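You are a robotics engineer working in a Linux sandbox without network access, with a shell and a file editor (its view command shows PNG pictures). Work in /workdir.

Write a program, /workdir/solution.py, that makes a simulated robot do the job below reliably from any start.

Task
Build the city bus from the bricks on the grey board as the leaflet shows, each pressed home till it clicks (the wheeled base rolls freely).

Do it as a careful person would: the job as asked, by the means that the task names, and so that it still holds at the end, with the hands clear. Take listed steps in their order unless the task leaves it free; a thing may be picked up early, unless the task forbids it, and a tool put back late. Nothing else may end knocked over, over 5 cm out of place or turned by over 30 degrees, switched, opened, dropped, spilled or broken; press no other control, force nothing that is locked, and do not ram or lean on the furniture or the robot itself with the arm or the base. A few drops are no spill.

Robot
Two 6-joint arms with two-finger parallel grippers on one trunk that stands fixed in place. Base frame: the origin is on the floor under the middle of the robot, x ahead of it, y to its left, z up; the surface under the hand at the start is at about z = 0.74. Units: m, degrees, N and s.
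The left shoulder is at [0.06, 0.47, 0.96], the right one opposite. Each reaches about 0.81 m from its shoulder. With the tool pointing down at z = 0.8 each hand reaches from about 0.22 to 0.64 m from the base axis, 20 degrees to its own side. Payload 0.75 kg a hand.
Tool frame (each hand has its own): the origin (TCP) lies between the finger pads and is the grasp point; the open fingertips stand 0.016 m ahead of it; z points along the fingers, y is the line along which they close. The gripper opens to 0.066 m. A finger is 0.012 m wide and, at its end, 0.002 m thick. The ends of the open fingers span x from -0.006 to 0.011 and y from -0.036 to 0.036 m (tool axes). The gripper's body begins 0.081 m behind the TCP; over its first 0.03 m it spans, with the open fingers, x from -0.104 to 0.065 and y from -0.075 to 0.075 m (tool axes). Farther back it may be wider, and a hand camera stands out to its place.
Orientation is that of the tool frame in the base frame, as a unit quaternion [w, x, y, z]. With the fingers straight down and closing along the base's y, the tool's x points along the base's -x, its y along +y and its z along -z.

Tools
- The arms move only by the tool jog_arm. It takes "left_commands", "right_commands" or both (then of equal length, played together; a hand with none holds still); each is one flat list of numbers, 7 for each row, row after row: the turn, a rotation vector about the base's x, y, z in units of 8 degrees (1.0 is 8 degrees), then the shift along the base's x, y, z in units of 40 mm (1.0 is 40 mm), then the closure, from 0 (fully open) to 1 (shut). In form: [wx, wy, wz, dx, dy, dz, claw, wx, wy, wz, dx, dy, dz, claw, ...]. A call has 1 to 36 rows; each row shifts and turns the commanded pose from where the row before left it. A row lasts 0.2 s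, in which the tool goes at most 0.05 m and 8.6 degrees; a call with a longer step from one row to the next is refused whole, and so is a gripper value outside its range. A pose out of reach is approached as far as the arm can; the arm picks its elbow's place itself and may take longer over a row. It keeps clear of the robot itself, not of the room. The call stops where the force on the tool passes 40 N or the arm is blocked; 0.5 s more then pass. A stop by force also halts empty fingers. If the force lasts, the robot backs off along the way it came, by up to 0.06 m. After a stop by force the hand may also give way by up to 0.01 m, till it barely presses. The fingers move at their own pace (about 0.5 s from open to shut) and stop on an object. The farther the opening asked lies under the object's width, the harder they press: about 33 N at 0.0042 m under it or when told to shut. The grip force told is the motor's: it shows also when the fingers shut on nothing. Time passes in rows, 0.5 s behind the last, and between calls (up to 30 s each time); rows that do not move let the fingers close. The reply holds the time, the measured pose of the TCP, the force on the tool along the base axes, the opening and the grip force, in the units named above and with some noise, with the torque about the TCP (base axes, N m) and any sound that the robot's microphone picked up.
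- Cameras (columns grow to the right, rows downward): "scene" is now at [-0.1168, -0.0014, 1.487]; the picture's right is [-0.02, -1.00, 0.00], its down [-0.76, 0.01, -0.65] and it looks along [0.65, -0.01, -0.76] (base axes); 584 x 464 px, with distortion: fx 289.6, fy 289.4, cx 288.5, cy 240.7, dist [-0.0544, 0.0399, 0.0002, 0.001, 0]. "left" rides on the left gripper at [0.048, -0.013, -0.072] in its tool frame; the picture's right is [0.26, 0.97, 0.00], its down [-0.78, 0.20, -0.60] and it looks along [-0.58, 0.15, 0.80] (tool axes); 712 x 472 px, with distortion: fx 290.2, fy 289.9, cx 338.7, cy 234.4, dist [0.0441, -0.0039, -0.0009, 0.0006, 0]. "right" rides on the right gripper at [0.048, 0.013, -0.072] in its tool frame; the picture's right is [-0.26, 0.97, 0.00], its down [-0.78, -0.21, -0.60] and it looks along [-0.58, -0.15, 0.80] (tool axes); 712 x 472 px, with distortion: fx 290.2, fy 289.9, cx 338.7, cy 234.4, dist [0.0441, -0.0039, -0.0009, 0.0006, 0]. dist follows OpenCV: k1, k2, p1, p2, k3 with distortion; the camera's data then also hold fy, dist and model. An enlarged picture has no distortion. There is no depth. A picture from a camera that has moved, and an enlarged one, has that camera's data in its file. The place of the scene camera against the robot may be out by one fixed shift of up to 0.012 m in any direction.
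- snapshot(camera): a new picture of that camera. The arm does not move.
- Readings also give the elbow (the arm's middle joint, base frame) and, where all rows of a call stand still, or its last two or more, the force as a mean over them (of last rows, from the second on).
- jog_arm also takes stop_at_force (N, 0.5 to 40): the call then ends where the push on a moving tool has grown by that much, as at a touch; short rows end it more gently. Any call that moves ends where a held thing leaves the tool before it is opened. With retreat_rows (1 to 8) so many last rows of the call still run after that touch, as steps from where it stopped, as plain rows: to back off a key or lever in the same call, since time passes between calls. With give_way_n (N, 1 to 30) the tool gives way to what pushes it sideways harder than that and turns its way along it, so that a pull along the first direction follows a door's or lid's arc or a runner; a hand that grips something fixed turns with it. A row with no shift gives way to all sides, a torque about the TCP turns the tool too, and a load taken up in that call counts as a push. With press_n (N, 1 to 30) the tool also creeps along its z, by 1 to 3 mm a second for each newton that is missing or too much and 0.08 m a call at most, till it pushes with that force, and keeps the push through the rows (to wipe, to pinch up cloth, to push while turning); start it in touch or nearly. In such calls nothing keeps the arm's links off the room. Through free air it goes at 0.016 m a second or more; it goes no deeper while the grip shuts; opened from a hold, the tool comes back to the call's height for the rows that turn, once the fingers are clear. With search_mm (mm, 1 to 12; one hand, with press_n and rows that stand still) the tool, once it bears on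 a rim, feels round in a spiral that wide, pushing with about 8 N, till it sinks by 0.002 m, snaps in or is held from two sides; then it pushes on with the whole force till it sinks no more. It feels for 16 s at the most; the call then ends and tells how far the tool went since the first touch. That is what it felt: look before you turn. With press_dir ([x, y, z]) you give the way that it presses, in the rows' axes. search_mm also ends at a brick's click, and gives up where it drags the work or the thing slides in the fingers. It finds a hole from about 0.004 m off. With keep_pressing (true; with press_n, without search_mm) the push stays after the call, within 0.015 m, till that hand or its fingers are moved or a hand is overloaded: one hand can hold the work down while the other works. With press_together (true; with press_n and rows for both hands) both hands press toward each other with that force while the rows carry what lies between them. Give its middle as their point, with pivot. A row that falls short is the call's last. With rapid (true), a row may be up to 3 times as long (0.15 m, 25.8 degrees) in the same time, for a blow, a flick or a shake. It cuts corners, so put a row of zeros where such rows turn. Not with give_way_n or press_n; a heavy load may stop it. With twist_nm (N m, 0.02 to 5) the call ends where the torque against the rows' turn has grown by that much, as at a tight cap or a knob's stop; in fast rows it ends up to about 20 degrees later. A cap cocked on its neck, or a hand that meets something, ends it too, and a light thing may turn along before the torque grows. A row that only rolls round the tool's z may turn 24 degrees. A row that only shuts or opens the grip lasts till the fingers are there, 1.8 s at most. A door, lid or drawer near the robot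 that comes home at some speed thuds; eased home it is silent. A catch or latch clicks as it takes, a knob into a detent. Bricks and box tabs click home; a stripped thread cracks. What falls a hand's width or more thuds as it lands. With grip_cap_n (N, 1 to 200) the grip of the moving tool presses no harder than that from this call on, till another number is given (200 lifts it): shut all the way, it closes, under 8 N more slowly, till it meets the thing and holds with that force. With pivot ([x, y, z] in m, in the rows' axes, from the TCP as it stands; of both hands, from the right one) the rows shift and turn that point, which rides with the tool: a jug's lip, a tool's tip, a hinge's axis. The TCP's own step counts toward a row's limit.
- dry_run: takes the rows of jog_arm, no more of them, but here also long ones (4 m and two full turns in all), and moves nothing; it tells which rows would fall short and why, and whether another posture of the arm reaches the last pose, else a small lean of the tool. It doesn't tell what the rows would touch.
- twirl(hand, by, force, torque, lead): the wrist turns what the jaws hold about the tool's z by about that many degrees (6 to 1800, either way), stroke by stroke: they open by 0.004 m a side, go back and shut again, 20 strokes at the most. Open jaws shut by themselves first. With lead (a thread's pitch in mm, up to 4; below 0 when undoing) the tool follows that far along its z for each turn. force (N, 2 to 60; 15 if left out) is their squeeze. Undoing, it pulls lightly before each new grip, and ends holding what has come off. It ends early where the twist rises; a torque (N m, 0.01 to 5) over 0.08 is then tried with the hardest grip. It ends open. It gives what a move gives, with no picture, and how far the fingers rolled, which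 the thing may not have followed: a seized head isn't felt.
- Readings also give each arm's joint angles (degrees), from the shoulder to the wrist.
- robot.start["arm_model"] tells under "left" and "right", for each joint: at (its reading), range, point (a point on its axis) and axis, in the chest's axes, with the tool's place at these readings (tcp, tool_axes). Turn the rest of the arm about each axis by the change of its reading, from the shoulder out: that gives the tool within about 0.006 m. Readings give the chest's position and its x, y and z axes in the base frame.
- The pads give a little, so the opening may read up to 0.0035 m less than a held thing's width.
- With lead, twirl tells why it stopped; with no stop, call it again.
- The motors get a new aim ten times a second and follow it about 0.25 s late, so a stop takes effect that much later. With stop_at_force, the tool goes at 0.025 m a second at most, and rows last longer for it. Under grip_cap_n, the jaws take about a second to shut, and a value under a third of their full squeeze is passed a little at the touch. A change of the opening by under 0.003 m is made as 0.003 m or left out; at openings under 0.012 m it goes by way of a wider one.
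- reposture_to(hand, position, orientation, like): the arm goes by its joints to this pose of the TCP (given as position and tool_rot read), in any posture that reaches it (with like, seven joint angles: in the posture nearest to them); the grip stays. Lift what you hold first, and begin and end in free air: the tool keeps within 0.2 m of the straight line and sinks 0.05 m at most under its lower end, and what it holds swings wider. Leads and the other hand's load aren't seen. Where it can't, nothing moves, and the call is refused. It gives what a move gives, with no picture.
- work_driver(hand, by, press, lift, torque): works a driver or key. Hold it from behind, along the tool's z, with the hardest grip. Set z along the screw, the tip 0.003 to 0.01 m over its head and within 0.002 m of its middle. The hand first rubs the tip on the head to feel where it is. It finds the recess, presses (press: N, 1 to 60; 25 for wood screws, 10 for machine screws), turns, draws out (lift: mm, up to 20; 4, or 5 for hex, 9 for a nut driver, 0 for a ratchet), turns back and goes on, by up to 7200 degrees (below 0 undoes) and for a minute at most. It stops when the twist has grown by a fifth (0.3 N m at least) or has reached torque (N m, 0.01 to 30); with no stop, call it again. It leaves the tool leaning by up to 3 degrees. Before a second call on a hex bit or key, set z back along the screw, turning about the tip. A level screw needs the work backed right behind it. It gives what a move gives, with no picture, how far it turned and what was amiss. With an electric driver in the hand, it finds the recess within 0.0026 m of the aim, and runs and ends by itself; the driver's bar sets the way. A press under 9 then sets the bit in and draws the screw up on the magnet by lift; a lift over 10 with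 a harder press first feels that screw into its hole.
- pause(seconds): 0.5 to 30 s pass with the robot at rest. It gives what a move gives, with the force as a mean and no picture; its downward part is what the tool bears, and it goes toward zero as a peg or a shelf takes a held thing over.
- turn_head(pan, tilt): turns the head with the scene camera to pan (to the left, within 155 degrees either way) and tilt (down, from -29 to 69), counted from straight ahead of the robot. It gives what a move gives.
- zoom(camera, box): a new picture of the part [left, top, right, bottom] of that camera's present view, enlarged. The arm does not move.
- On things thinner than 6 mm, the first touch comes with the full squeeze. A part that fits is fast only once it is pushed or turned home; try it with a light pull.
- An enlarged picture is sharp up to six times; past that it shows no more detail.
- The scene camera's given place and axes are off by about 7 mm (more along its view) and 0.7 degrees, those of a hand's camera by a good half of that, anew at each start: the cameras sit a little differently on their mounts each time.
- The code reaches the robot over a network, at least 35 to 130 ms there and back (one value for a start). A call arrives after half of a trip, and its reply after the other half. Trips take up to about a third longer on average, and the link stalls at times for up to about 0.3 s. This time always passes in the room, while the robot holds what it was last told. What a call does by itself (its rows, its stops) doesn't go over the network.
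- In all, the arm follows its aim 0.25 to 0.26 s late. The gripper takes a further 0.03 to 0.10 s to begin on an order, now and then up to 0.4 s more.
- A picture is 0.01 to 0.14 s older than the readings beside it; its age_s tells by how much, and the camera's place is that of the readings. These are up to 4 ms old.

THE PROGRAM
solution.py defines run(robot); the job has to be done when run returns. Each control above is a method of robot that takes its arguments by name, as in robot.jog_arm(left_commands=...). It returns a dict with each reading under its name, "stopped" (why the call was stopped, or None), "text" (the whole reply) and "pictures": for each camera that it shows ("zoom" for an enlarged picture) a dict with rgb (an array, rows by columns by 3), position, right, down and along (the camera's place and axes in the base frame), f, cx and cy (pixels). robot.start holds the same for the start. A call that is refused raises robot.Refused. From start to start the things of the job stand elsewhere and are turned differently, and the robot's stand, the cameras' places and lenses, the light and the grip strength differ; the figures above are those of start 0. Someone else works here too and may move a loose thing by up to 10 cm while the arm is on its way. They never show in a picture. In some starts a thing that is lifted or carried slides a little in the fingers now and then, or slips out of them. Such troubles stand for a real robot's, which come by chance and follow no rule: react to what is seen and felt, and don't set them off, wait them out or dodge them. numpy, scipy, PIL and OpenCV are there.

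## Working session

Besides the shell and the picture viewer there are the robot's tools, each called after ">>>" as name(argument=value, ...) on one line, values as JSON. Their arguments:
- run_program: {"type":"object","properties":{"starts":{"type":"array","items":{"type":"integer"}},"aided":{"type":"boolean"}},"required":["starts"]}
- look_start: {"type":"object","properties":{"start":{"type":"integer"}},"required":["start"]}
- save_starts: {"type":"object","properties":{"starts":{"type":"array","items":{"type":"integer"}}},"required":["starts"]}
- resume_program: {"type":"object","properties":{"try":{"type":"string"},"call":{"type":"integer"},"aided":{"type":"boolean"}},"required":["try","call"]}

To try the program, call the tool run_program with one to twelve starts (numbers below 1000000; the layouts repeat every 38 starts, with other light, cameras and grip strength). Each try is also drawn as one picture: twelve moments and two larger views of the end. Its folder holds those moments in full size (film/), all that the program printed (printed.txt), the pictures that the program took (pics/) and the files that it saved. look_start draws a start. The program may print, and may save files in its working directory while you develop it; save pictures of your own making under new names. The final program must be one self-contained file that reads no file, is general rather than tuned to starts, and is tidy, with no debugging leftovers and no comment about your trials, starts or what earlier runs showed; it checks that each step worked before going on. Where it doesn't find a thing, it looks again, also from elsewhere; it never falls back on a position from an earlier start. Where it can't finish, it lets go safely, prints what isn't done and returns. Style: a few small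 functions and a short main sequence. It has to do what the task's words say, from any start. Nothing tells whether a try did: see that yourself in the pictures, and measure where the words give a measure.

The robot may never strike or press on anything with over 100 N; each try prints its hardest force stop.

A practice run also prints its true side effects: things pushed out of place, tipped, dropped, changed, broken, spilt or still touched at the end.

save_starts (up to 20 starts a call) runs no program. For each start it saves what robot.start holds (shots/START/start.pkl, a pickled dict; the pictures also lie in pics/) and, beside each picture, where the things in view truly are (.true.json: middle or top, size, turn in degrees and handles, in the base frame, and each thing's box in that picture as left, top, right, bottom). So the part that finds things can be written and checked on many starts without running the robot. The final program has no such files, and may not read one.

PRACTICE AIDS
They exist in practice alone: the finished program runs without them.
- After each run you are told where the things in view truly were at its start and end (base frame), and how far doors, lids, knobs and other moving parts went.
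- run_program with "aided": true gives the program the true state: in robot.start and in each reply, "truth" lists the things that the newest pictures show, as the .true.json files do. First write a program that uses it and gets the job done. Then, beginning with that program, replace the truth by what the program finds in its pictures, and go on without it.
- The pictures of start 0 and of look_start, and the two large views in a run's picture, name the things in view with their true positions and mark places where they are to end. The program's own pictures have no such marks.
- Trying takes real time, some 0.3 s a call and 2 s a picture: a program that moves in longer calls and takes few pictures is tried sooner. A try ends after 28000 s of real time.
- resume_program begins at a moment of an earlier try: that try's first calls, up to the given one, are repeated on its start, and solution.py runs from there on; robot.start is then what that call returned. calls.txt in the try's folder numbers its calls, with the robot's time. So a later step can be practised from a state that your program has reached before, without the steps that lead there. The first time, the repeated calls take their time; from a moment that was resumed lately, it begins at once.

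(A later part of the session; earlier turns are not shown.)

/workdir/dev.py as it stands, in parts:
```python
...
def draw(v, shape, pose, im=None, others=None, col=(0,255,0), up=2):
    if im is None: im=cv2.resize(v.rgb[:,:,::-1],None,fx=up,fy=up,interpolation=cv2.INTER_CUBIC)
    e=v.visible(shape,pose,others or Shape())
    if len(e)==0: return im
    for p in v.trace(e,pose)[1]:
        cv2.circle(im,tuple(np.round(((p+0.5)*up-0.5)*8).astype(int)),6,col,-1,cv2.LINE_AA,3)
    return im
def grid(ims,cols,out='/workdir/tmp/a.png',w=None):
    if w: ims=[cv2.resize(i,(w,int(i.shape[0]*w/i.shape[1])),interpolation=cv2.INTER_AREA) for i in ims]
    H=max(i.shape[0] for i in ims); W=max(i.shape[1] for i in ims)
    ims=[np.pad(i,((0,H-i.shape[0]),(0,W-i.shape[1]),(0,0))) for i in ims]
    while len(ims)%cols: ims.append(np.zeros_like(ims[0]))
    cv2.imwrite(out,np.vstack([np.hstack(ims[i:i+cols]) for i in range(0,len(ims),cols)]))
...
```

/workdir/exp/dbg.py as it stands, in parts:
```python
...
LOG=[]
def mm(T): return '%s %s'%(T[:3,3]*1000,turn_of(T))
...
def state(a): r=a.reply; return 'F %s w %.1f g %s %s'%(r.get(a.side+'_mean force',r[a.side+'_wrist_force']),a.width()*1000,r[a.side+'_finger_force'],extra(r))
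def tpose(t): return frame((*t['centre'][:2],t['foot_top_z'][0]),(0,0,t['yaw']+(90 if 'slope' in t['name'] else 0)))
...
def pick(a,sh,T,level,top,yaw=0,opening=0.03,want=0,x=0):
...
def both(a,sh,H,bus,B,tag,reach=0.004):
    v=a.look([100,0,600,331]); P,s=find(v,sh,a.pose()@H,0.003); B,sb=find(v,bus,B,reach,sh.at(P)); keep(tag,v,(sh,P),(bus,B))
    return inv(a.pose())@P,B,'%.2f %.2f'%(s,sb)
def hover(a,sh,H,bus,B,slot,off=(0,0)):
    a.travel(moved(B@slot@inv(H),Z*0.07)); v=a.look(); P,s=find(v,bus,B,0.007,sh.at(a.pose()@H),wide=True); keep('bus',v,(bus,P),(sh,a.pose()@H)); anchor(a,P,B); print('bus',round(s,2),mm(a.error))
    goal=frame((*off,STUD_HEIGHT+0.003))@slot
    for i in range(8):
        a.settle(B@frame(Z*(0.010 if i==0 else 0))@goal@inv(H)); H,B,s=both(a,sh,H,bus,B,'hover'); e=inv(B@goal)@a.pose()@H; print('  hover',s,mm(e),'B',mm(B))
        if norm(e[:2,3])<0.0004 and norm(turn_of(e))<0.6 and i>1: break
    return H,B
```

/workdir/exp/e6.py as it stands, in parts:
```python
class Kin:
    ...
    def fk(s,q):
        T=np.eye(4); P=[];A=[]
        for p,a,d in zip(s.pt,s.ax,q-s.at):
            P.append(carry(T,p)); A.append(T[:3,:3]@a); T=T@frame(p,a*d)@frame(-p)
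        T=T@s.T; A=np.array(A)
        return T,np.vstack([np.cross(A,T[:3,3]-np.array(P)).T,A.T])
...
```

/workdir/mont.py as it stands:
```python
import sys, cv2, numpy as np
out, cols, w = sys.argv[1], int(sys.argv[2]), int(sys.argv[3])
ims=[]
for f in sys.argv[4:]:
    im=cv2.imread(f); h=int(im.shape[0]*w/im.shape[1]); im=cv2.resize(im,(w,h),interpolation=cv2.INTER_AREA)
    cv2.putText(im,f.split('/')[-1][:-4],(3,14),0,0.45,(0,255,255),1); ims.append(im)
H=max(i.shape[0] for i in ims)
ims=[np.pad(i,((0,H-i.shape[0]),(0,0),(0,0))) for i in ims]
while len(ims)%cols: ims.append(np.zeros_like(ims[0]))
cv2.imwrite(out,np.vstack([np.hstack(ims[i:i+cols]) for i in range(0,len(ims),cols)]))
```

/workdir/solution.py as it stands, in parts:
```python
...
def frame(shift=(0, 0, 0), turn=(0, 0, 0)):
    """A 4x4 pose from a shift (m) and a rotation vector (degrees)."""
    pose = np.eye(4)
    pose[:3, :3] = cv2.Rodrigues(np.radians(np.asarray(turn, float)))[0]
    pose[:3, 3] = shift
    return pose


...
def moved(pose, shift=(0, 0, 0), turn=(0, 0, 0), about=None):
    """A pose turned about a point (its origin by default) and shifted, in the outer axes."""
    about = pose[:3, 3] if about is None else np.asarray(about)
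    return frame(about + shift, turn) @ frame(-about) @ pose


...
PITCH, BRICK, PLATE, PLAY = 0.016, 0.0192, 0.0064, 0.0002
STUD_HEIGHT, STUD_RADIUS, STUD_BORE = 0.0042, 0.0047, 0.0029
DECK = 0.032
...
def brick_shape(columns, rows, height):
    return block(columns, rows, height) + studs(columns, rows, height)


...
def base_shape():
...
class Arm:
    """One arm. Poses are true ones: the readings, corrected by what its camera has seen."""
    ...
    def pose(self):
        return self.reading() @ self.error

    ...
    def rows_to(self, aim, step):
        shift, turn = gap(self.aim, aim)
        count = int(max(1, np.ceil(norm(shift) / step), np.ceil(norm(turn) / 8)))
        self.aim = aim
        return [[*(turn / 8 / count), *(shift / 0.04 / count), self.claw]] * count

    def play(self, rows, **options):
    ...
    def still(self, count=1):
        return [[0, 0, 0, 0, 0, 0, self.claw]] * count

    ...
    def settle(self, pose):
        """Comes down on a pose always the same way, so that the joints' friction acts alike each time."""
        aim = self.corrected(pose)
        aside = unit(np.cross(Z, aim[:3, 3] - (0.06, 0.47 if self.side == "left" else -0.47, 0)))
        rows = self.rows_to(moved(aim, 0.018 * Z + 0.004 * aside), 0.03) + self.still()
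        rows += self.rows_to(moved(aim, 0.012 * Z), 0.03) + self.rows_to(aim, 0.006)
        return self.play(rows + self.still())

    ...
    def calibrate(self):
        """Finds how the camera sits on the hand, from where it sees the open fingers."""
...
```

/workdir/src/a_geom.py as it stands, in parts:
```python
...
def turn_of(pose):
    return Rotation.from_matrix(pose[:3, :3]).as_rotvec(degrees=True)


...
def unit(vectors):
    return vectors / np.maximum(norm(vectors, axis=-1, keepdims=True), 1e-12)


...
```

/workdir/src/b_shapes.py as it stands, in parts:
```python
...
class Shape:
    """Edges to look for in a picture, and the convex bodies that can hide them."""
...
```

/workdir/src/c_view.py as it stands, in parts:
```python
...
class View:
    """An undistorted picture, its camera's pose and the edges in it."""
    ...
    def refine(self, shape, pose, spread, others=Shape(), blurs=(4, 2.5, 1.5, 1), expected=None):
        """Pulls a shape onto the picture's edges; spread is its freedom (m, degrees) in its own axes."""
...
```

```bash
cd /workdir && python - <<'E'
exec(open('dev.py').read()); exec(open('exp/e6.py').read())
for s in (0,9,3):
    st=pickle.load(open(f'shots/{s}/start.pkl','rb')); K=Kin(st['arm_model']['right'],np.array(st['chest position']))
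    a=np.load(f'runs/008_start{s}/ramp.npy')
    print(s)
    for j in (1,2,4): print(j,' '.join('%d'%round(v*10) for v in np.diff(a[:,2,j])))
    P=np.array([[K.fk(q)[0][:3,3] for q in r[:2]] for r in a])*1000
    rad=unit(np.array([.36,.33,0])); R=np.array([rad,np.cross(Z,rad),Z])
    e=(P[:,1]-P[:,0])@R.T
    for k in range(3): print('rtz'[k],' '.join('%.1f'%v for v in e[:,k]))
E
```

```text
0
1 0 1 3 1 1 1 2 2 0 2 1 3 0 3 1 1 1 0 0 1 0 0 0 0 0 0 0 0 -1 0 0 -2 -1 0 -1 -3 -2 -2 0 -1 -2 -1 0 -3 -1 -1 -1 0 -3 -2 -2 0 0 -1 0 -1 0 0 0 0 0 -1 0 0 0 1 1 3 0 0 2 5 0 2 1 2 0 1 4 1 0
2 0 2 1 0 3 1 1 2 1 1 2 2 1 2 1 1 2 1 0 1 -1 0 0 -4 0 -1 -2 0 -2 -2 -1 -2 -1 -3 -3 -1 0 -1 -5 0 -1 -1 -1 0 -2 -5 -1 -3 -1 -1 -1 -3 -1 0 0 -1 1 4 0 4 0 3 1 0 4 2 4 0 0 1 3 -1 3 0 2 0 4 1 1 0 4
4 -2 0 2 2 1 2 1 5 0 0 1 4 0 4 -1 2 1 0 0 0 1 0 -1 0 -1 -3 -1 -4 0 -3 -2 -1 -1 0 0 -5 -1 -4 2 0 -2 -2 -1 -3 -2 1 -4 0 0 -3 -2 0 0 0 0 0 -1 0 3 0 4 -1 1 3 0 2 3 1 0 1 0 5 0 3 0 2 0 1 6 0 -1
r -2.6 -0.5 -0.2 -0.1 0.4 -0.1 0.2 0.8 -0.8 0.1 0.4 1.1 -0.5 0.7 -0.8 0.4 0.7 0.8 0.4 0.1 -0.3 -2.4 -4.1 -5.0 -4.3 -5.4 -5.7 -5.8 -6.4 -6.4 -6.3 -6.1 -5.8 -6.8 -6.7 -6.3 -4.6 -5.4 -4.5 -4.3 -5.7 -5.7 -6.1 -6.9 -6.3 -6.1 -4.7 -4.7 -4.5 -4.8 -4.5 -4.8 -4.4 -4.0 -3.8 -3.5 -2.0 -1.0 -1.2 -0.8 -1.1 -1.3 -1.1 -0.2 -0.2 -0.7 -1.1 -2.3 -1.5 -0.1 -0.1 0.2 -0.7 -0.3 -0.5 0.3 1.1 0.2 0.5 -1.2 0.4 -0.3
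t -0.9 -1.4 -1.4 -0.9 -1.4 -1.3 -1.8 -2.4 -1.9 -1.6 -1.7 -2.1 -2.1 -2.0 -2.1 -1.9 -2.1 -2.7 -1.8 -1.7 -1.5 -0.6 0.2 0.2 0.3 1.0 0.7 0.7 0.8 1.4 1.4 1.5 1.5 1.1 0.9 1.1 1.5 1.1 1.3 1.1 1.0 1.0 0.5 0.9 0.4 0.1 0.6 1.0 1.4 1.6 1.1 1.5 1.5 1.2 1.3 1.2 0.3 0.2 -0.6 -0.5 -0.3 -1.1 -2.0 -2.8 -2.3 -2.0 -1.9 -1.7 -1.5 -1.6 -2.0 -2.0 -2.2 -2.0 -2.0 -0.8 -1.9 -1.0 -1.4 -1.3 -1.4 -2.2
z 0.5 2.5 3.2 1.9 2.6 3.0 3.1 3.2 2.8 3.9 3.8 3.9 2.0 3.7 2.3 3.6 3.9 3.8 3.4 3.1 2.7 0.9 -0.9 -2.7 -2.5 -4.2 -6.0 -7.2 -8.9 -9.6 -10.7 -11.6 -10.8 -12.3 -12.5 -12.9 -11.2 -11.1 -11.4 -10.9 -12.8 -12.7 -13.5 -14.7 -14.3 -14.4 -13.2 -14.2 -14.5 -13.5 -13.2 -13.9 -14.2 -13.4 -12.6 -12.0 -9.5 -7.6 -7.3 -5.2 -4.5 -2.7 -2.1 -0.5 1.4 1.3 2.5 1.4 1.3 3.1 4.0 3.9 1.4 2.2 2.2 2.9 3.0 3.1 3.0 1.3 2.5 2.3
9
1 0 3 0 2 0 0 4 0 0 3 0 2 2 0 3 0 3 1 0 0 1 0 0 0 0 0 0 0 0 0 -1 -2 0 -3 -1 -1 -1 0 -3 -3 -1 0 0 -2 -3 0 -1 -2 -3 0 -4 0 0 -1 0 -1 0 0 0 0 0 0 0 0 2 0 2 1 1 3 1 1 0 1 3 1 1 1 3 1 2
2 3 1 2 2 0 4 0 3 2 1 3 0 1 5 1 2 0 1 0 0 -3 0 0 0 -2 -2 -1 -2 -1 0 -4 0 -2 -1 -2 -2 -3 -4 0 -1 0 -3 -4 -2 -1 -1 -1 -1 -1 -3 0 0 -2 0 -1 0 1 0 0 2 1 3 1 2 2 1 1 2 0 1 1 3 4 1 2 1 2 1 0 2 0
4 0 3 0 4 0 0 4 -1 1 2 0 4 0 0 7 -3 2 0 0 0 5 -4 -5 0 0 -4 1 -1 -1 -1 0 -5 0 -3 -2 -1 -1 0 -2 -2 -2 0 0 -1 -4 0 0 -4 -4 0 -2 0 0 0 0 -2 1 3 0 1 2 0 1 2 5 0 1 2 2 2 1 1 0 1 3 1 1 2 3 0 2
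r 0.1 -0.2 -0.5 -0.2 -1.3 0.3 0.1 -0.9 -0.8 0.1 -0.4 -0.2 -0.7 0.2 -1.4 -2.4 -1.5 -1.0 -1.5 -1.7 -1.9 -3.6 -3.9 -3.6 -5.1 -6.1 -5.1 -6.5 -6.3 -7.6 -8.1 -7.9 -7.3 -7.6 -6.9 -6.7 -6.5 -6.2 -5.5 -5.7 -5.6 -6.0 -6.0 -4.9 -5.1 -4.5 -5.6 -5.6 -5.3 -4.4 -4.6 -4.6 -5.7 -4.9 -4.7 -4.2 -2.2 -1.4 -1.3 0.0 0.6 0.7 0.2 1.1 0.3 -0.9 0.4 1.1 0.6 0.9 0.9 1.9 1.1 0.4 0.9 -0.1 0.6 0.3 0.8 0.6 1.1 1.5
t 0.3 -0.0 -0.1 -0.4 -1.1 -1.2 -0.4 -0.2 -0.5 -1.2 -0.8 -1.7 -1.4 -1.5 -0.9 -0.5 -1.1 -1.2 -0.7 -0.7 -0.6 -0.0 0.3 0.7 1.5 1.8 1.7 2.0 1.4 1.3 1.8 2.1 1.5 2.3 2.3 2.1 1.8 1.0 1.0 0.7 0.9 0.9 1.6 1.2 1.1 0.9 0.9 1.5 1.3 1.6 1.9 1.7 2.0 1.9 1.7 1.7 0.6 -0.1 -0.3 -0.5 -1.5 -1.6 -1.6 -1.9 -1.3 -1.4 -1.4 -1.6 -0.8 -1.2 -0.8 -1.5 -1.3 -1.8 -1.7 -1.6 -1.6 -2.1 -1.4 -1.4 -1.5 -1.1
z 3.5 3.6 3.2 3.9 2.9 4.3 4.8 3.6 4.2 4.9 4.4 5.0 4.9 5.1 4.2 3.6 3.8 3.3 3.0 2.7 2.5 1.3 -0.6 -2.5 -4.2 -5.5 -6.6 -8.0 -8.9 -10.5 -11.9 -12.0 -11.8 -12.8 -11.8 -12.2 -12.5 -12.3 -12.2 -11.5 -11.6 -12.3 -12.8 -12.6 -12.5 -11.2 -12.7 -13.6 -13.4 -12.7 -13.6 -11.8 -13.7 -12.6 -12.0 -11.1 -8.9 -6.8 -4.8 -2.7 -1.5 0.4 0.7 2.5 3.4 2.5 4.0 4.0 4.2 4.9 4.4 4.9 4.5 4.3 4.9 3.7 4.4 4.4 5.3 4.2 5.2 4.6
3
1 0 1 2 2 2 0 2 2 2 1 3 0 1 3 0 0 2 0 1 0 0 0 0 0 0 0 0 -1 0 0 0 -1 -3 0 -2 0 -2 -3 0 -1 -2 -2 -1 -2 0 -3 0 0 -3 -1 -2 -1 -1 0 -1 0 0 0 0 0 0 0 0 0 1 0 2 0 2 0 4 1 0 2 0 3 3 0 1 1 3
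2 4 4 0 0 0 1 5 0 0 2 1 2 3 0 3 2 2 0 0 0 0 0 0 0 0 -4 -1 -2 -3 0 -2 0 -3 -2 -1 -3 0 -1 -3 -1 -2 -1 -3 -1 0 -3 -3 0 -1 -3 -2 -2 0 -1 0 0 0 2 0 3 0 1 2 4 0 4 1 2 1 3 0 0 3 0 4 0 1 3 3 0 0
4 -1 0 3 3 2 1 3 1 1 0 5 0 0 5 -1 0 4 0 0 0 -3 -1 -1 -3 0 -1 -5 2 -1 -3 0 -1 -5 2 -3 0 0 -5 1 -2 -4 -1 1 -4 0 -2 1 -2 -3 0 -6 2 1 0 0 -3 2 2 2 1 2 3 0 0 4 -1 3 -1 2 0 6 0 0 5 -1 1 5 -2 1 0 4
r 0.1 -0.7 -1.5 -1.2 -0.6 -0.4 0.3 -2.1 -1.0 -0.4 0.2 -1.2 -0.6 -0.6 -1.2 -0.9 -0.6 -1.3 -1.6 -2.0 -2.2 -2.6 -3.9 -5.0 -5.9 -7.4 -6.8 -5.8 -6.8 -6.6 -7.1 -7.6 -8.2 -6.3 -6.7 -6.7 -7.3 -8.0 -6.9 -7.0 -7.5 -5.8 -6.2 -6.3 -5.7 -6.9 -5.7 -5.9 -6.8 -5.9 -5.9 -4.0 -5.0 -4.9 -4.4 -4.4 -2.3 -1.8 -1.7 -1.0 -1.4 -0.5 -0.3 -0.2 -0.5 -0.7 -1.1 -1.2 -0.6 -0.2 -0.7 -1.8 -0.5 -0.4 -0.9 -0.8 -0.2 -1.0 -0.9 -1.3 -0.1 -0.3
t -1.5 -1.8 -2.3 -0.9 -1.7 -1.7 -1.7 -1.4 -1.3 -1.9 -2.0 -1.8 -1.9 -1.7 -1.7 -1.8 -1.9 -1.9 -1.8 -1.8 -1.7 -0.4 0.4 0.2 0.9 0.7 0.2 1.0 0.5 0.6 1.3 1.4 0.9 1.1 1.9 1.1 0.9 0.8 1.4 1.7 0.9 1.5 1.3 1.3 1.3 1.3 1.0 1.9 1.4 1.5 0.5 1.3 1.5 1.0 1.0 0.8 -0.1 -0.9 -1.3 -1.3 -1.8 -1.0 -1.2 -1.0 -1.0 -1.8 -1.7 -0.7 -0.4 -1.3 -1.2 -1.1 -1.0 -0.8 -0.8 -1.2 -1.5 -1.4 -1.9 -1.8 -1.9 -2.4
z 4.4 4.1 3.8 4.2 4.4 4.8 5.4 3.9 4.3 4.6 4.7 3.4 4.4 4.6 4.1 4.6 5.1 4.7 4.3 4.2 4.0 2.0 0.1 -1.9 -3.7 -5.4 -5.6 -7.0 -7.8 -8.5 -10.0 -11.0 -11.4 -10.6 -11.2 -11.2 -12.0 -12.1 -11.4 -11.6 -12.2 -11.6 -11.8 -11.9 -11.4 -13.0 -11.8 -12.2 -13.8 -12.7 -13.1 -11.6 -12.5 -11.6 -10.9 -10.1 -7.9 -5.8 -4.6 -2.6 -1.7 0.2 2.0 2.7 3.2 3.9 3.6 3.8 4.8 4.9 5.0 3.2 4.8 5.0 5.6 5.5 5.1 4.4 4.4 3.9 5.2 4.3
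```

```bash
cd /workdir
cat > exp/e7.py <<'E'
def run(robot):
  try:
    th=[t for t in robot.start['truth'] if 'size' in t]
    a=Arm(robot,'right'); P,s=a.calibrate()
    sh=brick_shape(8,1,BRICK); bus=base_shape(); B=tpose(th[0])@frame(turn=(0,0,180))
    H=pick(a,sh,tpose(th[1])@frame(turn=(0,0,180)),0.006,BRICK+STUD_HEIGHT,want=-60)
    slot=frame((-PITCH,-1.5*PITCH,DECK))
    H,B=hover(a,sh,H,bus,B,slot)
    def over(off):
        nonlocal H,B
        goal=frame((off[0]/1000,off[1]/1000,STUD_HEIGHT+0.003))@slot
        for i in range(2):
            a.settle(B@goal@inv(H)); H,B,s=both(a,sh,H,bus,B,'hover')
        print('OFF',off,s,mm(inv(B@slot)@a.pose()@H),state(a))
    for off in [(1.5,0),(2,0),(2.5,0),(-2,0),(-3,0),(0,1.5),(0,2),(0,-2),(0,2.5),(0,-3)]:
        over(off); aim=a.aim
        for d in (0.006,0.008):
            a.play(a.rows_to(moved(a.aim,-Z*d),0.002)+a.still(2)); H,B,s=both(a,sh,H,bus,B,'press'); print('    ',s,mm(inv(B@slot)@a.pose()@H),state(a))
        a.play(a.rows_to(moved(aim,Z*0.025),0.01)+a.still()+a.rows_to(aim,0.006)+a.still()); H,B,s=both(a,sh,H,bus,B,'up')
    over((2.5,2.5))
    a.play(a.rows_to(moved(a.aim,-Z*0.005),0.002)+a.still(2))
    a.play(a.still(10),press_n=28,search_mm=5); print(a.reply['text'][:400]); H,B,s=both(a,sh,H,bus,B,'press',0.007); print('search',s,mm(inv(B@slot)@a.pose()@H),state(a))
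  finally: pickle.dump(LOG,open('log.pkl','wb'))
E
cat src/*.py exp/dbg.py exp/e7.py > solution.py
```

```text
(no output)
```

>>> run_program(starts=[0], aided=true)

```text
start 0: the program ran to its end; ended at 191 s after 140 calls; force stops 0; side effects: bus is still touched; picture: runs/009_start0/film.png
truly, at the start (base frame, m): black wheeled base middle [0.511, -0.263, 0.764], turned -176.0 degrees; blue one-by-eight brick middle [0.361, -0.309, 0.758], turned 98.0 degrees; blue one-by-eight brick middle [0.304, 0.181, 0.758], turned -88.0 degrees; red two-by-four sloped brick middle [0.439, -0.16, 0.758], turned 71.0 degrees; yellow one-by-four window frame middle [0.285, -0.324, 0.767], turned 88.0 degrees; yellow one-by-four window frame middle [0.454, 0.139, 0.767], turned -155.0 degrees; white one-by-four window frame middle [0.387, 0.216, 0.767], turned -95.0 degrees; white one-by-four window frame middle [0.401, 0.338, 0.767], turned -59.0 degrees; red four-by-four building plate middle [0.558, 0.212, 0.751], turned 6.0 degrees; red four-by-four building plate middle [0.39, -0.466, 0.745], turned -99.0 degrees; yellow one-by-two brick middle [0.574, 0.278, 0.758], turned 110.0 degrees; toy wheel middle [0.443, -0.228, 0.76], turned to 0.0 degrees (shut 0.0, open 360.0); toy wheel middle [0.449, -0.308, 0.76], turned to 0.0 degrees (shut 0.0, open 360.0); toy wheel middle [0.573, -0.218, 0.76], turned to 0.0 degrees (shut 0.0, open 360.0); building board middle [0.435, -0.02, 0.743], turned -90.0 degrees; toy wheel middle [0.579, -0.298, 0.76], turned to 0.0 degrees (shut 0.0, open 360.0)
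truly, at the end (base frame, m): black wheeled base middle [0.476, -0.266, 0.764], turned -176.0 degrees; blue one-by-eight brick middle [0.604, -0.301, 0.769], turned -173.0 degrees; blue one-by-eight brick middle [0.304, 0.182, 0.758], turned -88.0 degrees; red two-by-four sloped brick middle [0.439, -0.16, 0.758], turned 71.0 degrees; yellow one-by-four window frame middle [0.285, -0.324, 0.767], turned 88.0 degrees; yellow one-by-four window frame middle [0.454, 0.139, 0.767], turned -155.0 degrees; white one-by-four window frame middle [0.387, 0.216, 0.767], turned -95.0 degrees; white one-by-four window frame middle [0.401, 0.338, 0.767], turned -59.0 degrees; red four-by-four building plate middle [0.558, 0.212, 0.751], turned 6.0 degrees; red four-by-four building plate middle [0.39, -0.466, 0.745], turned -99.0 degrees; yellow one-by-two brick middle [0.574, 0.278, 0.758], turned 110.0 degrees; toy wheel middle [0.543, -0.301, 0.76], turned to 140.9 degrees (shut 0.0, open 360.0); toy wheel middle [0.537, -0.221, 0.76], turned to 118.0 degrees (shut 0.0, open 360.0); toy wheel middle [0.414, -0.31, 0.76], turned to 41.9 degrees (shut 0.0, open 360.0); toy wheel middle [0.408, -0.23, 0.76], turned to -46.9 degrees (shut 0.0, open 360.0); city bus leaflet middle [0.765, -0.039, 0.873], turned -81.0 degrees
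truly, parts that move: toy wheel turns from 0 (shut) to 360 (open) degrees: 0 at the start, 0 to 0 on the way, -0 at the end; toy wheel turns from 0 (shut) to 360 (open) degrees: 0 at the start, 0 to 0 on the way, -0 at the end; toy wheel turns from 0 (shut) to 360 (open) degrees: 0 at the start, 0 to 0 on the way, -0 at the end; toy wheel turns from 0 (shut) to 360 (open) degrees: 0 at the start, 0 to 0 on the way, -0 at the end; toy wheel turns from 0 (shut) to 360 (open) degrees: -7.4 at the start, -7.5 to -7.4 on the way, -7.5 at the end; toy wheel turns from 0 (shut) to 360 (open) degrees: -7.4 at the start, -7.5 to -7.4 on the way, -7.5 at the end; toy wheel turns from 0 (shut) to 360 (open) degrees: -7.4 at the start, -7.5 to -7.4 on the way, -7.5 at the end; toy wheel turns from 0 (shut) to 360 (open) degrees: -7.4 at the start, -7.5 to -7.4 on the way, -7.5 at the end
 [ 0.05 -0.07 -0.1 ] F [2.3, 0.8, 4.8] w 14.8 g 33.5 {'stopped': None, 't': 106.1}
     0.79 0.70 [1.2  2.53 4.02] [ 0.06  0.15 -0.12] F [6.24, 2.48, 7.85] w 14.8 g 33.0 {'stopped': None, 't': 108.3}
     0.77 0.69 [1.18 2.54 4.  ] [ 0.14  0.31 -0.13] F [-4.39, -2.19, 14.1] w 14.8 g 33.1 {'stopped': None, 't': 110.7}
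OFF (0, 2) 0.79 0.58 [-0.09  2.02  8.08] [ 0.21  0.4  -0.31] F [-5.0, -2.4, 3.2] w 14.8 g 32.4 {'stopped': None, 't': 118.6}
     0.79 0.57 [1.26 1.88 4.29] [-0.   -0.07 -0.44] F [1.13, 0.94, 5.84] w 14.8 g 33.2 {'stopped': None, 't': 120.8}
     0.79 0.56 [1.31 1.89 3.98] [ 0.22  0.27 -0.41] F [3.25, 1.42, 11.58] w 14.8 g 32.7 {'stopped': None, 't': 123.2}
OFF (0, -2) 0.80 0.37 [-0.59 -1.96  5.45] [0.19 0.9  0.44] F [-4.1, -2.3, 3.6] w 14.8 g 32.3 {'stopped': None, 't': 131.2}
     0.80 0.36 [-0.78 -2.08  6.01] [-0.28 -2.07  0.03] F [-4.67, -1.97, 7.82] w 14.8 g 32.9 {'stopped': None, 't': 133.4}
     0.47 0.34 [ 2.11 -0.94  6.5 ] [ 1.48 -5.08  2.35] F [-2.15, -0.94, 10.53] w 14.8 g 32.6 {'stopped': None, 't': 135.8}
OFF (0, 2.5) 0.80 0.08 [2.89 5.81 1.44] [-0.46 -0.45  0.99] F [6.5, 2.7, 0.9] w 14.8 g 33.4 {'stopped': None, 't': 143.9}
     0.80 0.24 [ 0.59  4.78 -5.36] [-1.35 -2.12  0.74] F [3.24, 1.61, 3.4] w 14.8 g 32.8 {'stopped': None, 't': 146.1}
     0.80 0.27 [  3.08   2.61 -10.47] [-3.44 -4.45  1.68] F [1.34, 0.76, 3.77] w 14.8 g 33.2 {'stopped': None, 't': 148.5}
OFF (0, -3) 0.82 0.09 [-1.03 -2.32  9.7 ] [-2.17  0.81 -0.39] F [-2.2, -0.5, 3.0] w 14.8 g 32.5 {'stopped': None, 't': 156.6}
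     0.82 0.09 [1.98 1.32 3.47] [-4.61 -0.98 -3.48] F [1.07, 0.6, 4.11] w 14.8 g 33.2 {'stopped': None, 't': 158.8}
     0.81 0.11 [ 2.52  2.52 -3.5 ] [-4.64 -0.92 -3.21] F [-3.83, -0.83, 3.25] w 14.8 g 33.3 {'stopped': None, 't': 161.2}
OFF (2.5, 2.5) 0.81 0.23 [4.15 6.85 0.24] [-1.33  0.79 -0.34] F [3.3, 1.7, 2.2] w 14.8 g 32.9 {'stopped': None, 't': 169.2}
t: 190.8
left_position: [0.3125, 0.1657, 1.0704]
left_tool_rot: [-0.006, 0.002, 1.0, 0.004]
left_wrist_force: [-0.3, -0.1, -0.1]
left_mean force: [0.01, -0.04, -0.01]
left_moment: [0.01, -0.01, -0.04]
left_width: 0.066
left_finger_force: 0.1
left_joint angles: [50.2, 7.7, 0.0, 78.3, 0.3, 94.8, 50.0]
left_elbow: [0.123, 0.394, 1.2489]
right_position: [0.6058, -0.3, 0.77]
right_tool_rot: [0.028, -0.
search 0.47 0.12 [ 25.02  -5.93 -37.59] [-3.89  0.95 -0.27] F [-2.19, -1.48, 11.26] w 14.8 g 32.8 {'stopped': None, 't': 190.8, 'the right tool went since the first touch': [0.0113, 0.0019, -0.0048]}
```

```bash
cd /workdir && cut -c1-110 runs/009_start0/printed.txt | head -40; cd runs/009_start0; python ../../mont.py ../../tmp/a.png 4 400 $(ls v*up.jpg | head -9) $(ls v*press.jpg | head -3)
```

```text
far 0.72 [ 2.43 -3.56 -0.92] [-1.38  3.05  3.21]
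  hover 0.77 [-1.64  0.42  0.81] [-3.64  0.45  0.89]
  hover 0.75 [-0.16 -1.9  -0.01] [-0.96  0.59 -0.33]
  hover 0.69 [ 0.41 -0.11 -0.94] [-2.13  0.65 -0.29]
  down 0.61 [-1.1  -1.97  2.15] [-2.   -0.02  0.29] F [-7.7, -5.7, 6.3] w 29.6 g 0.0 {'stopped': None, 't': 12
  shut 0.7 [-1.35  1.04  2.85] [-3.62 -0.9  -0.13] F [-7.47, -4.16, 4.56] w 14.8 g 32.7 {'stopped': None, 't':
  up 0.71 [-1.34  0.99  2.83] [-3.89 -0.99 -0.09] F [0.7, -0.9, -6.2] w 14.8 g 33.2 {'stopped': None, 't': 16.
bus 0.6 [-4.19  5.81 -5.5 ] [0.05 2.13 3.26]
  hover 0.66 0.79 [-0.34 -4.05  8.73] [ 2.73 -1.94 -0.56] B [ 510.52 -260.22  748.66] [-3.09  2.36  4.87]
  hover 0.63 0.81 [-2.72 -0.74 -2.29] [ 0.74 -0.5  -0.08] B [ 511.75 -259.91  748.6 ] [-3.31  2.2   4.68]
  hover 0.63 0.79 [ 1.36  0.67 -0.12] [-0.1  -0.31  0.04] B [ 512.28 -260.3   748.54] [-3.55  2.13  4.57]
  hover 0.63 0.78 [1.03 0.72 0.59] [-0.03 -0.59  0.04] B [ 512.23 -260.22  748.72] [-3.47  2.14  4.68]
  hover 0.62 0.78 [-0.39 -0.91  2.  ] [-0.13  0.7   0.06] B [ 512.18 -260.49  748.55] [-3.42  2.13  4.6 ]
  hover 0.63 0.78 [ 1.12  0.66 -0.25] [ 0.07 -0.08  0.01] B [ 512.16 -260.07  748.55] [-3.44  2.1   4.64]
  hover 0.63 0.78 [-0.97 -0.33 -0.56] [ 0.04 -0.1  -0.02] B [ 512.14 -260.04  748.55] [-3.39  2.1   4.64]
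  hover 0.63 0.80 [-1.08 -0.45 -0.86] [ 0.08  0.05 -0.03] B [ 512.3  -260.16  748.52] [-3.49  1.98  4.66]
OFF (1.5, 0) 0.77 0.79 [1.18 2.45 6.11] [ 6.68  0.55 -0.14] F [2.4, 2.3, 2.9] w 14.8 g 32.9 {'stopped': None, 
     0.76 0.79 [1.18 2.57 5.05] [ 6.53 -0.16 -0.26] F [2.69, 1.0, 7.98] w 14.8 g 33.0 {'stopped': None, 't': 4
     0.77 0.78 [1.17 2.6  4.89] [ 5.17 -0.14 -0.25] F [-1.03, -0.76, 16.19] w 14.8 g 33.1 {'stopped': None, 't
OFF (2, 0) 0.77 0.76 [3.98 0.39 8.61] [-0.11 -0.06  0.07] F [0.8, 0.7, 4.6] w 14.8 g 32.8 {'stopped': None, 't
     0.76 0.75 [4.22 0.35 4.05] [-0.03  0.09  0.09] F [4.06, 1.87, 7.15] w 14.8 g 33.0 {'stopped': None, 't': 
     0.76 0.75 [4.22 0.36 4.02] [0.3  0.03 0.06] F [-1.87, -1.17, 14.41] w 14.8 g 32.7 {'stopped': None, 't': 
OFF (2.5, 0) 0.75 0.74 [1.25 0.07 4.86] [-0.21  0.2  -0.15] F [-3.2, -1.4, 3.6] w 14.8 g 33.5 {'stopped': None
     0.75 0.73 [1.81 0.25 4.09] [ 0.    0.21 -0.14] F [-8.13, -3.41, 9.62] w 14.8 g 32.9 {'stopped': None, 't'
     0.76 0.74 [1.83 0.29 4.04] [ 0.47  0.13 -0.1 ] F [-5.29, -2.25, 16.95] w 14.8 g 33.4 {'stopped': None, 't
OFF (-2, 0) 0.76 0.74 [-1.2   0.57  7.68] [ 0.01 -0.09  0.33] F [2.1, 0.7, 4.0] w 14.8 g 33.3 {'stopped': None
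     0.77 0.75 [-1.2   0.35  4.08] [-0.16 -0.    0.23] F [0.59, 0.91, 7.39] w 14.8 g 33.3 {'stopped': None, 't
     0.76 0.73 [-1.22  0.34  4.08] [0.13 0.05 0.2 ] F [-4.23, -2.06, 14.7] w 14.8 g 33.1 {'stopped': None, 't'
OFF (-3, 0) 0.76 0.74 [-4.77 -0.21  4.98] [-0.22  0.48  0.14] F [-3.6, -1.4, 3.6] w 14.8 g 33.1 {'stopped': No
     0.77 0.75 [-4.11  0.02  3.73] [-0.13  0.27  0.13] F [-1.08, 0.05, 8.33] w 14.8 g 32.7 {'stopped': None, '
     0.78 0.73 [-4.09  0.04  3.76] [0.18 0.07 0.13] F [-5.37, -2.29, 15.31] w 14.8 g 33.0 {'stopped': None, 't
OFF (0, 1.5) 0.78 0.71 [1.27 2.72 8.19] [ 0.05 -0.07 -0.1 ] F [2.3, 0.8, 4.8] w 14.8 g 33.5 {'stopped': None, 
     0.79 0.70 [1.2  2.53 4.02] [ 0.06  0.15 -0.12] F [6.24, 2.48, 7.85] w 14.8 g 33.0 {'stopped': None, 't': 
     0.77 0.69 [1.18 2.54 4.  ] [ 0.14  0.31 -0.13] F [-4.39, -2.19, 14.1] w 14.8 g 33.1 {'stopped': None, 't'
OFF (0, 2) 0.79 0.58 [-0.09  2.02  8.08] [ 0.21  0.4  -0.31] F [-5.0, -2.4, 3.2] w 14.8 g 32.4 {'stopped': Non
     0.79 0.57 [1.26 1.88 4.29] [-0.   -0.07 -0.44] F [1.13, 0.94, 5.84] w 14.8 g 33.2 {'stopped': None, 't': 
     0.79 0.56 [1.31 1.89 3.98] [ 0.22  0.27 -0.41] F [3.25, 1.42, 11.58] w 14.8 g 32.7 {'stopped': None, 't':
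OFF (0, -2) 0.80 0.37 [-0.59 -1.96  5.45] [0.19 0.9  0.44] F [-4.1, -2.3, 3.6] w 14.8 g 32.3 {'stopped': None,
     0.80 0.36 [-0.78 -2.08  6.01] [-0.28 -2.07  0.03] F [-4.67, -1.97, 7.82] w 14.8 g 32.9 {'stopped': None, 
     0.47 0.34 [ 2.11 -0.94  6.5 ] [ 1.48 -5.08  2.35] F [-2.15, -0.94, 10.53] w 14.8 g 32.6 {'stopped': None,
```

View /workdir/tmp/a.png

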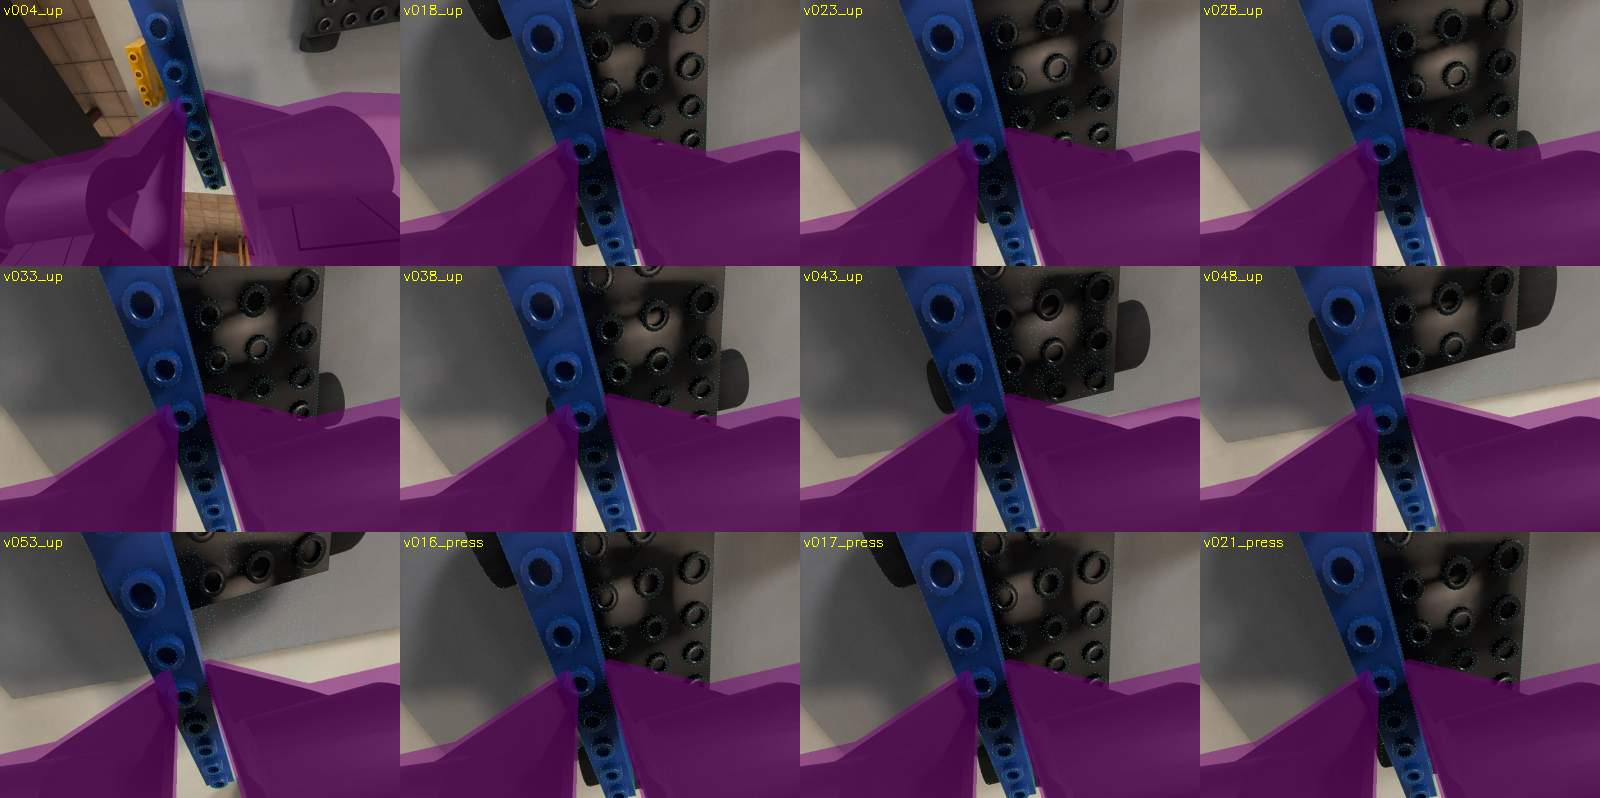

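```bash
cd /workdir
cat >> dev.py <<'E'
def load(run):
    L=pickle.load(open(f'/workdir/runs/{run}/log.pkl','rb')); return L
def view_of(l):
    v=View(dict(rgb=cv2.imdecode(l['png'],1),f=l['f'],cx=l['middle'][0],cy=l['middle'][1]),l['camera']); v.covered=cv2.imdecode(l['covered'],0)
    return v,[(Shape([e.astype(float)],s),P) for e,s,P in l['fits']]
E
cat > t7.py <<'E'
exec(open('dev.py').read())
L=load('009_start0'); ims=[]
for i in (0,1,2,3,4,5,6,8,15):
    v,f=view_of(L[i]); sh,P=f[0]; out=[]; t=time.time(); best=None
    for r in range(-10,11,2):
        Q=P@frame(Z*0.021,(r,0,0))@frame(-Z*0.021)
        Q,s=v.refine(sh,Q,[.01,.01,.01,.01,4,4],blurs=(2,1)); out.append(s)
        if best is None or s>best[0]: best=(s,Q)
    print(i,L[i]['tag'],np.array(out),round((time.time()-t)/11,3),turn_of(P),turn_of(best[1]),best[1][:3,2]*57.3)
    if i in(0,1,4,8): ims.append(draw(v,sh,best[1],draw(v,sh,P,col=(0,0,255)))[:700,400:950])
grid(ims,4)
E
python t7.py
```

```text
0 far [0.6  0.68 0.73 0.69 0.69 0.73 0.7  0.66 0.63 0.62 0.63] 0.015 [ -3.36  -1.48 -78.8 ] [ -3.57  -1.74 -78.78] [ 0.85  3.57 57.18]
1 hover [0.65 0.6  0.6  0.58 0.62 0.69 0.66 0.65 0.72 0.76 0.71] 0.015 [ -6.75   3.51 -81.37] [  0.82  -1.06 -81.62] [-1.23  0.07 57.29]
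2 down [0.56 0.57 0.57 0.57 0.57 0.62 0.59 0.58 0.63 0.71 0.77] 0.014 [ -8.67   4.92 -81.21] [  0.8   -0.78 -81.51] [-1.02 -0.09 57.29]
3 shut [0.58 0.57 0.57 0.58 0.62 0.69 0.65 0.69 0.77 0.76 0.73] 0.014 [ -9.27   6.91 -81.8 ] [ -3.68   3.37 -82.08] [ 4.54  0.51 57.12]
4 up [0.59 0.58 0.59 0.6  0.63 0.71 0.67 0.69 0.79 0.79 0.73] 0.013 [-11.18   7.   -81.91] [ -5.64   3.39 -82.21] [ 5.73  1.84 56.98]
5 bus [0.34 0.36 0.37 0.38 0.39 0.39 0.4  0.39 0.38 0.38 0.37] 0.045 [1.36 1.01 4.15] [3.37 0.79 4.13] [ 0.91 -3.33 57.2 ]
6 hover [0.47 0.48 0.5  0.54 0.58 0.66 0.59 0.64 0.72 0.77 0.69] 0.013 [-0.29  0.52  4.31] [7.73 0.25 4.19] [ 0.53 -7.69 56.78]
8 hover [0.52 0.51 0.52 0.53 0.56 0.63 0.58 0.64 0.72 0.77 0.68] 0.012 [-3.64  1.82  4.62] [4.32 2.91 4.35] [ 3.07 -4.2  57.06]
15 hover [0.55 0.59 0.62 0.62 0.69 0.77 0.7  0.65 0.57 0.52 0.47] 0.012 [3.21 2.86 4.32] [3.21 2.86 4.32] [ 2.98 -3.09 57.14]
```

View /workdir/tmp/a.png

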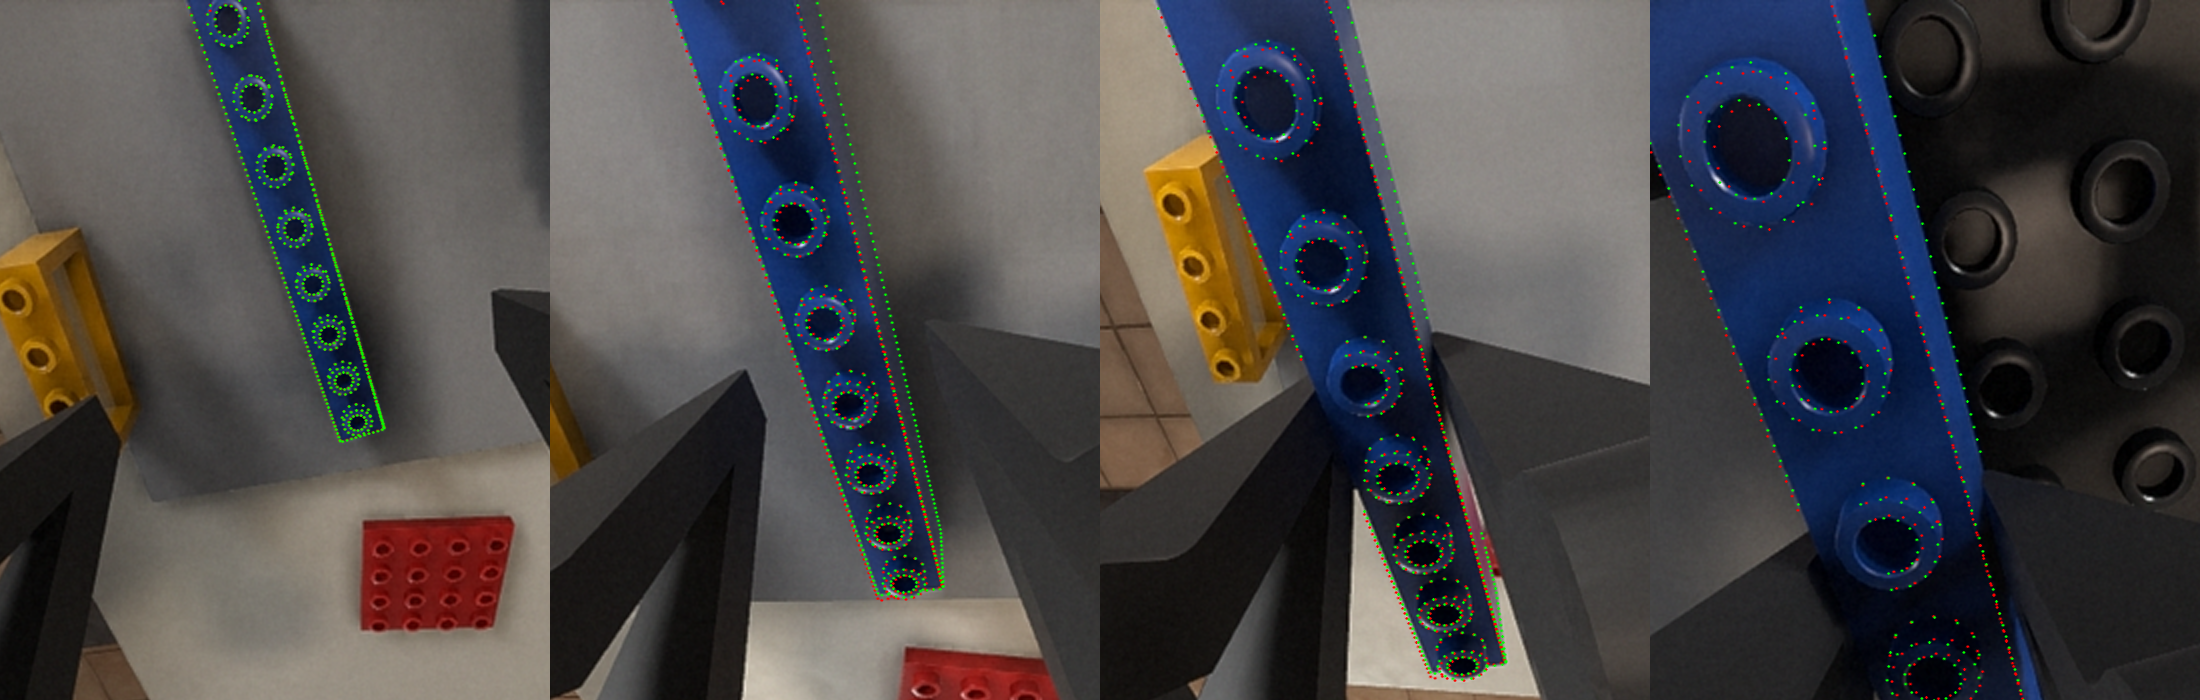

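```bash
cd /workdir
python t5.py | tail -12; python - <<'E'
import json
for s in range(20):
    th=json.load(open(f'/workdir/shots/{s}/pics/000_scene.true.json'))['things']
    b=[t for t in th if 'board' in t['name']][0]
    print(s,b['centre'],b['yaw'],[(t['centre'],t['size'],t['yaw'],t['tilt']) for t in th if 'leaf' in t['name']],[(t['name'],t['size'],t['yaw'],t['tilt']) for t in th if t.get('tilt',0)>12 and 'leaf' not in t['name']])
E
```

```text
left 0 [5.98 0.  ] 0.15
left 1 [-44.92   0.71] -0.44
left 2 [-100.53   -1.21] -0.7
left 3 [1.86 0.01] 0.23
left 4 [68.79  0.17] 0.58
left 5 [-0.69 -0.  ] -0.2
right 0 [ 6.95 -0.01] 0.17
right 1 [-136.82    0.75] -0.8
right 2 [-44.37  -0.14] -0.4
right 3 [-1.43 -0.  ] -0.14
right 4 [34.76  1.08] 0.31
right 5 [-0.  0.] -0.0
0 [0.435, -0.02, 0.743] -90.0 [] []
1 [0.485, -0.07, 0.743] -90.0 [] []
2 [0.485, -0.017, 0.743] -89.0 [] []
3 [0.485, -0.07, 0.743] -90.0 [] []
4 [0.491, -0.057, 0.743] -89.0 [] []
5 [0.485, -0.07, 0.743] -90.0 [] []
6 [0.523, -0.023, 0.743] -90.0 [] [('yellow one-by-four window frame', [0.064, 0.016, 0.043], -150.0, 90)]
7 [0.479, 0.036, 0.743] -90.0 [] []
8 [0.435, -0.12, 0.743] -90.0 [] []
9 [0.439, -0.07, 0.743] -90.0 [] []
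10 [0.535, -0.02, 0.743] -90.0 [] [('yellow one-by-two brick', [0.032, 0.016, 0.023], -175.0, 21)]
11 [0.484, 0.034, 0.743] -88.0 [] [('yellow one-by-two brick', [0.032, 0.016, 0.023], 154.0, 90)]
12 [0.488, -0.076, 0.743] -92.0 [] [('blue one-by-eight brick', [0.128, 0.016, 0.023], -106.0, 90)]
13 [0.437, -0.112, 0.743] -89.0 [] []
14 [0.485, -0.07, 0.743] -90.0 [] []
15 [0.435, -0.02, 0.743] -90.0 [] []
16 [0.485, -0.07, 0.743] -90.0 [] []
17 [0.522, 0.03, 0.743] -90.0 [] []
18 [0.533, -0.02, 0.743] -90.0 [] [('yellow one-by-two brick', [0.032, 0.016, 0.023], 39.0, 90)]
19 [0.429, 0.027, 0.743] -92.0 [] [('yellow one-by-two brick', [0.032, 0.016, 0.023], -87.0, 90)]
```

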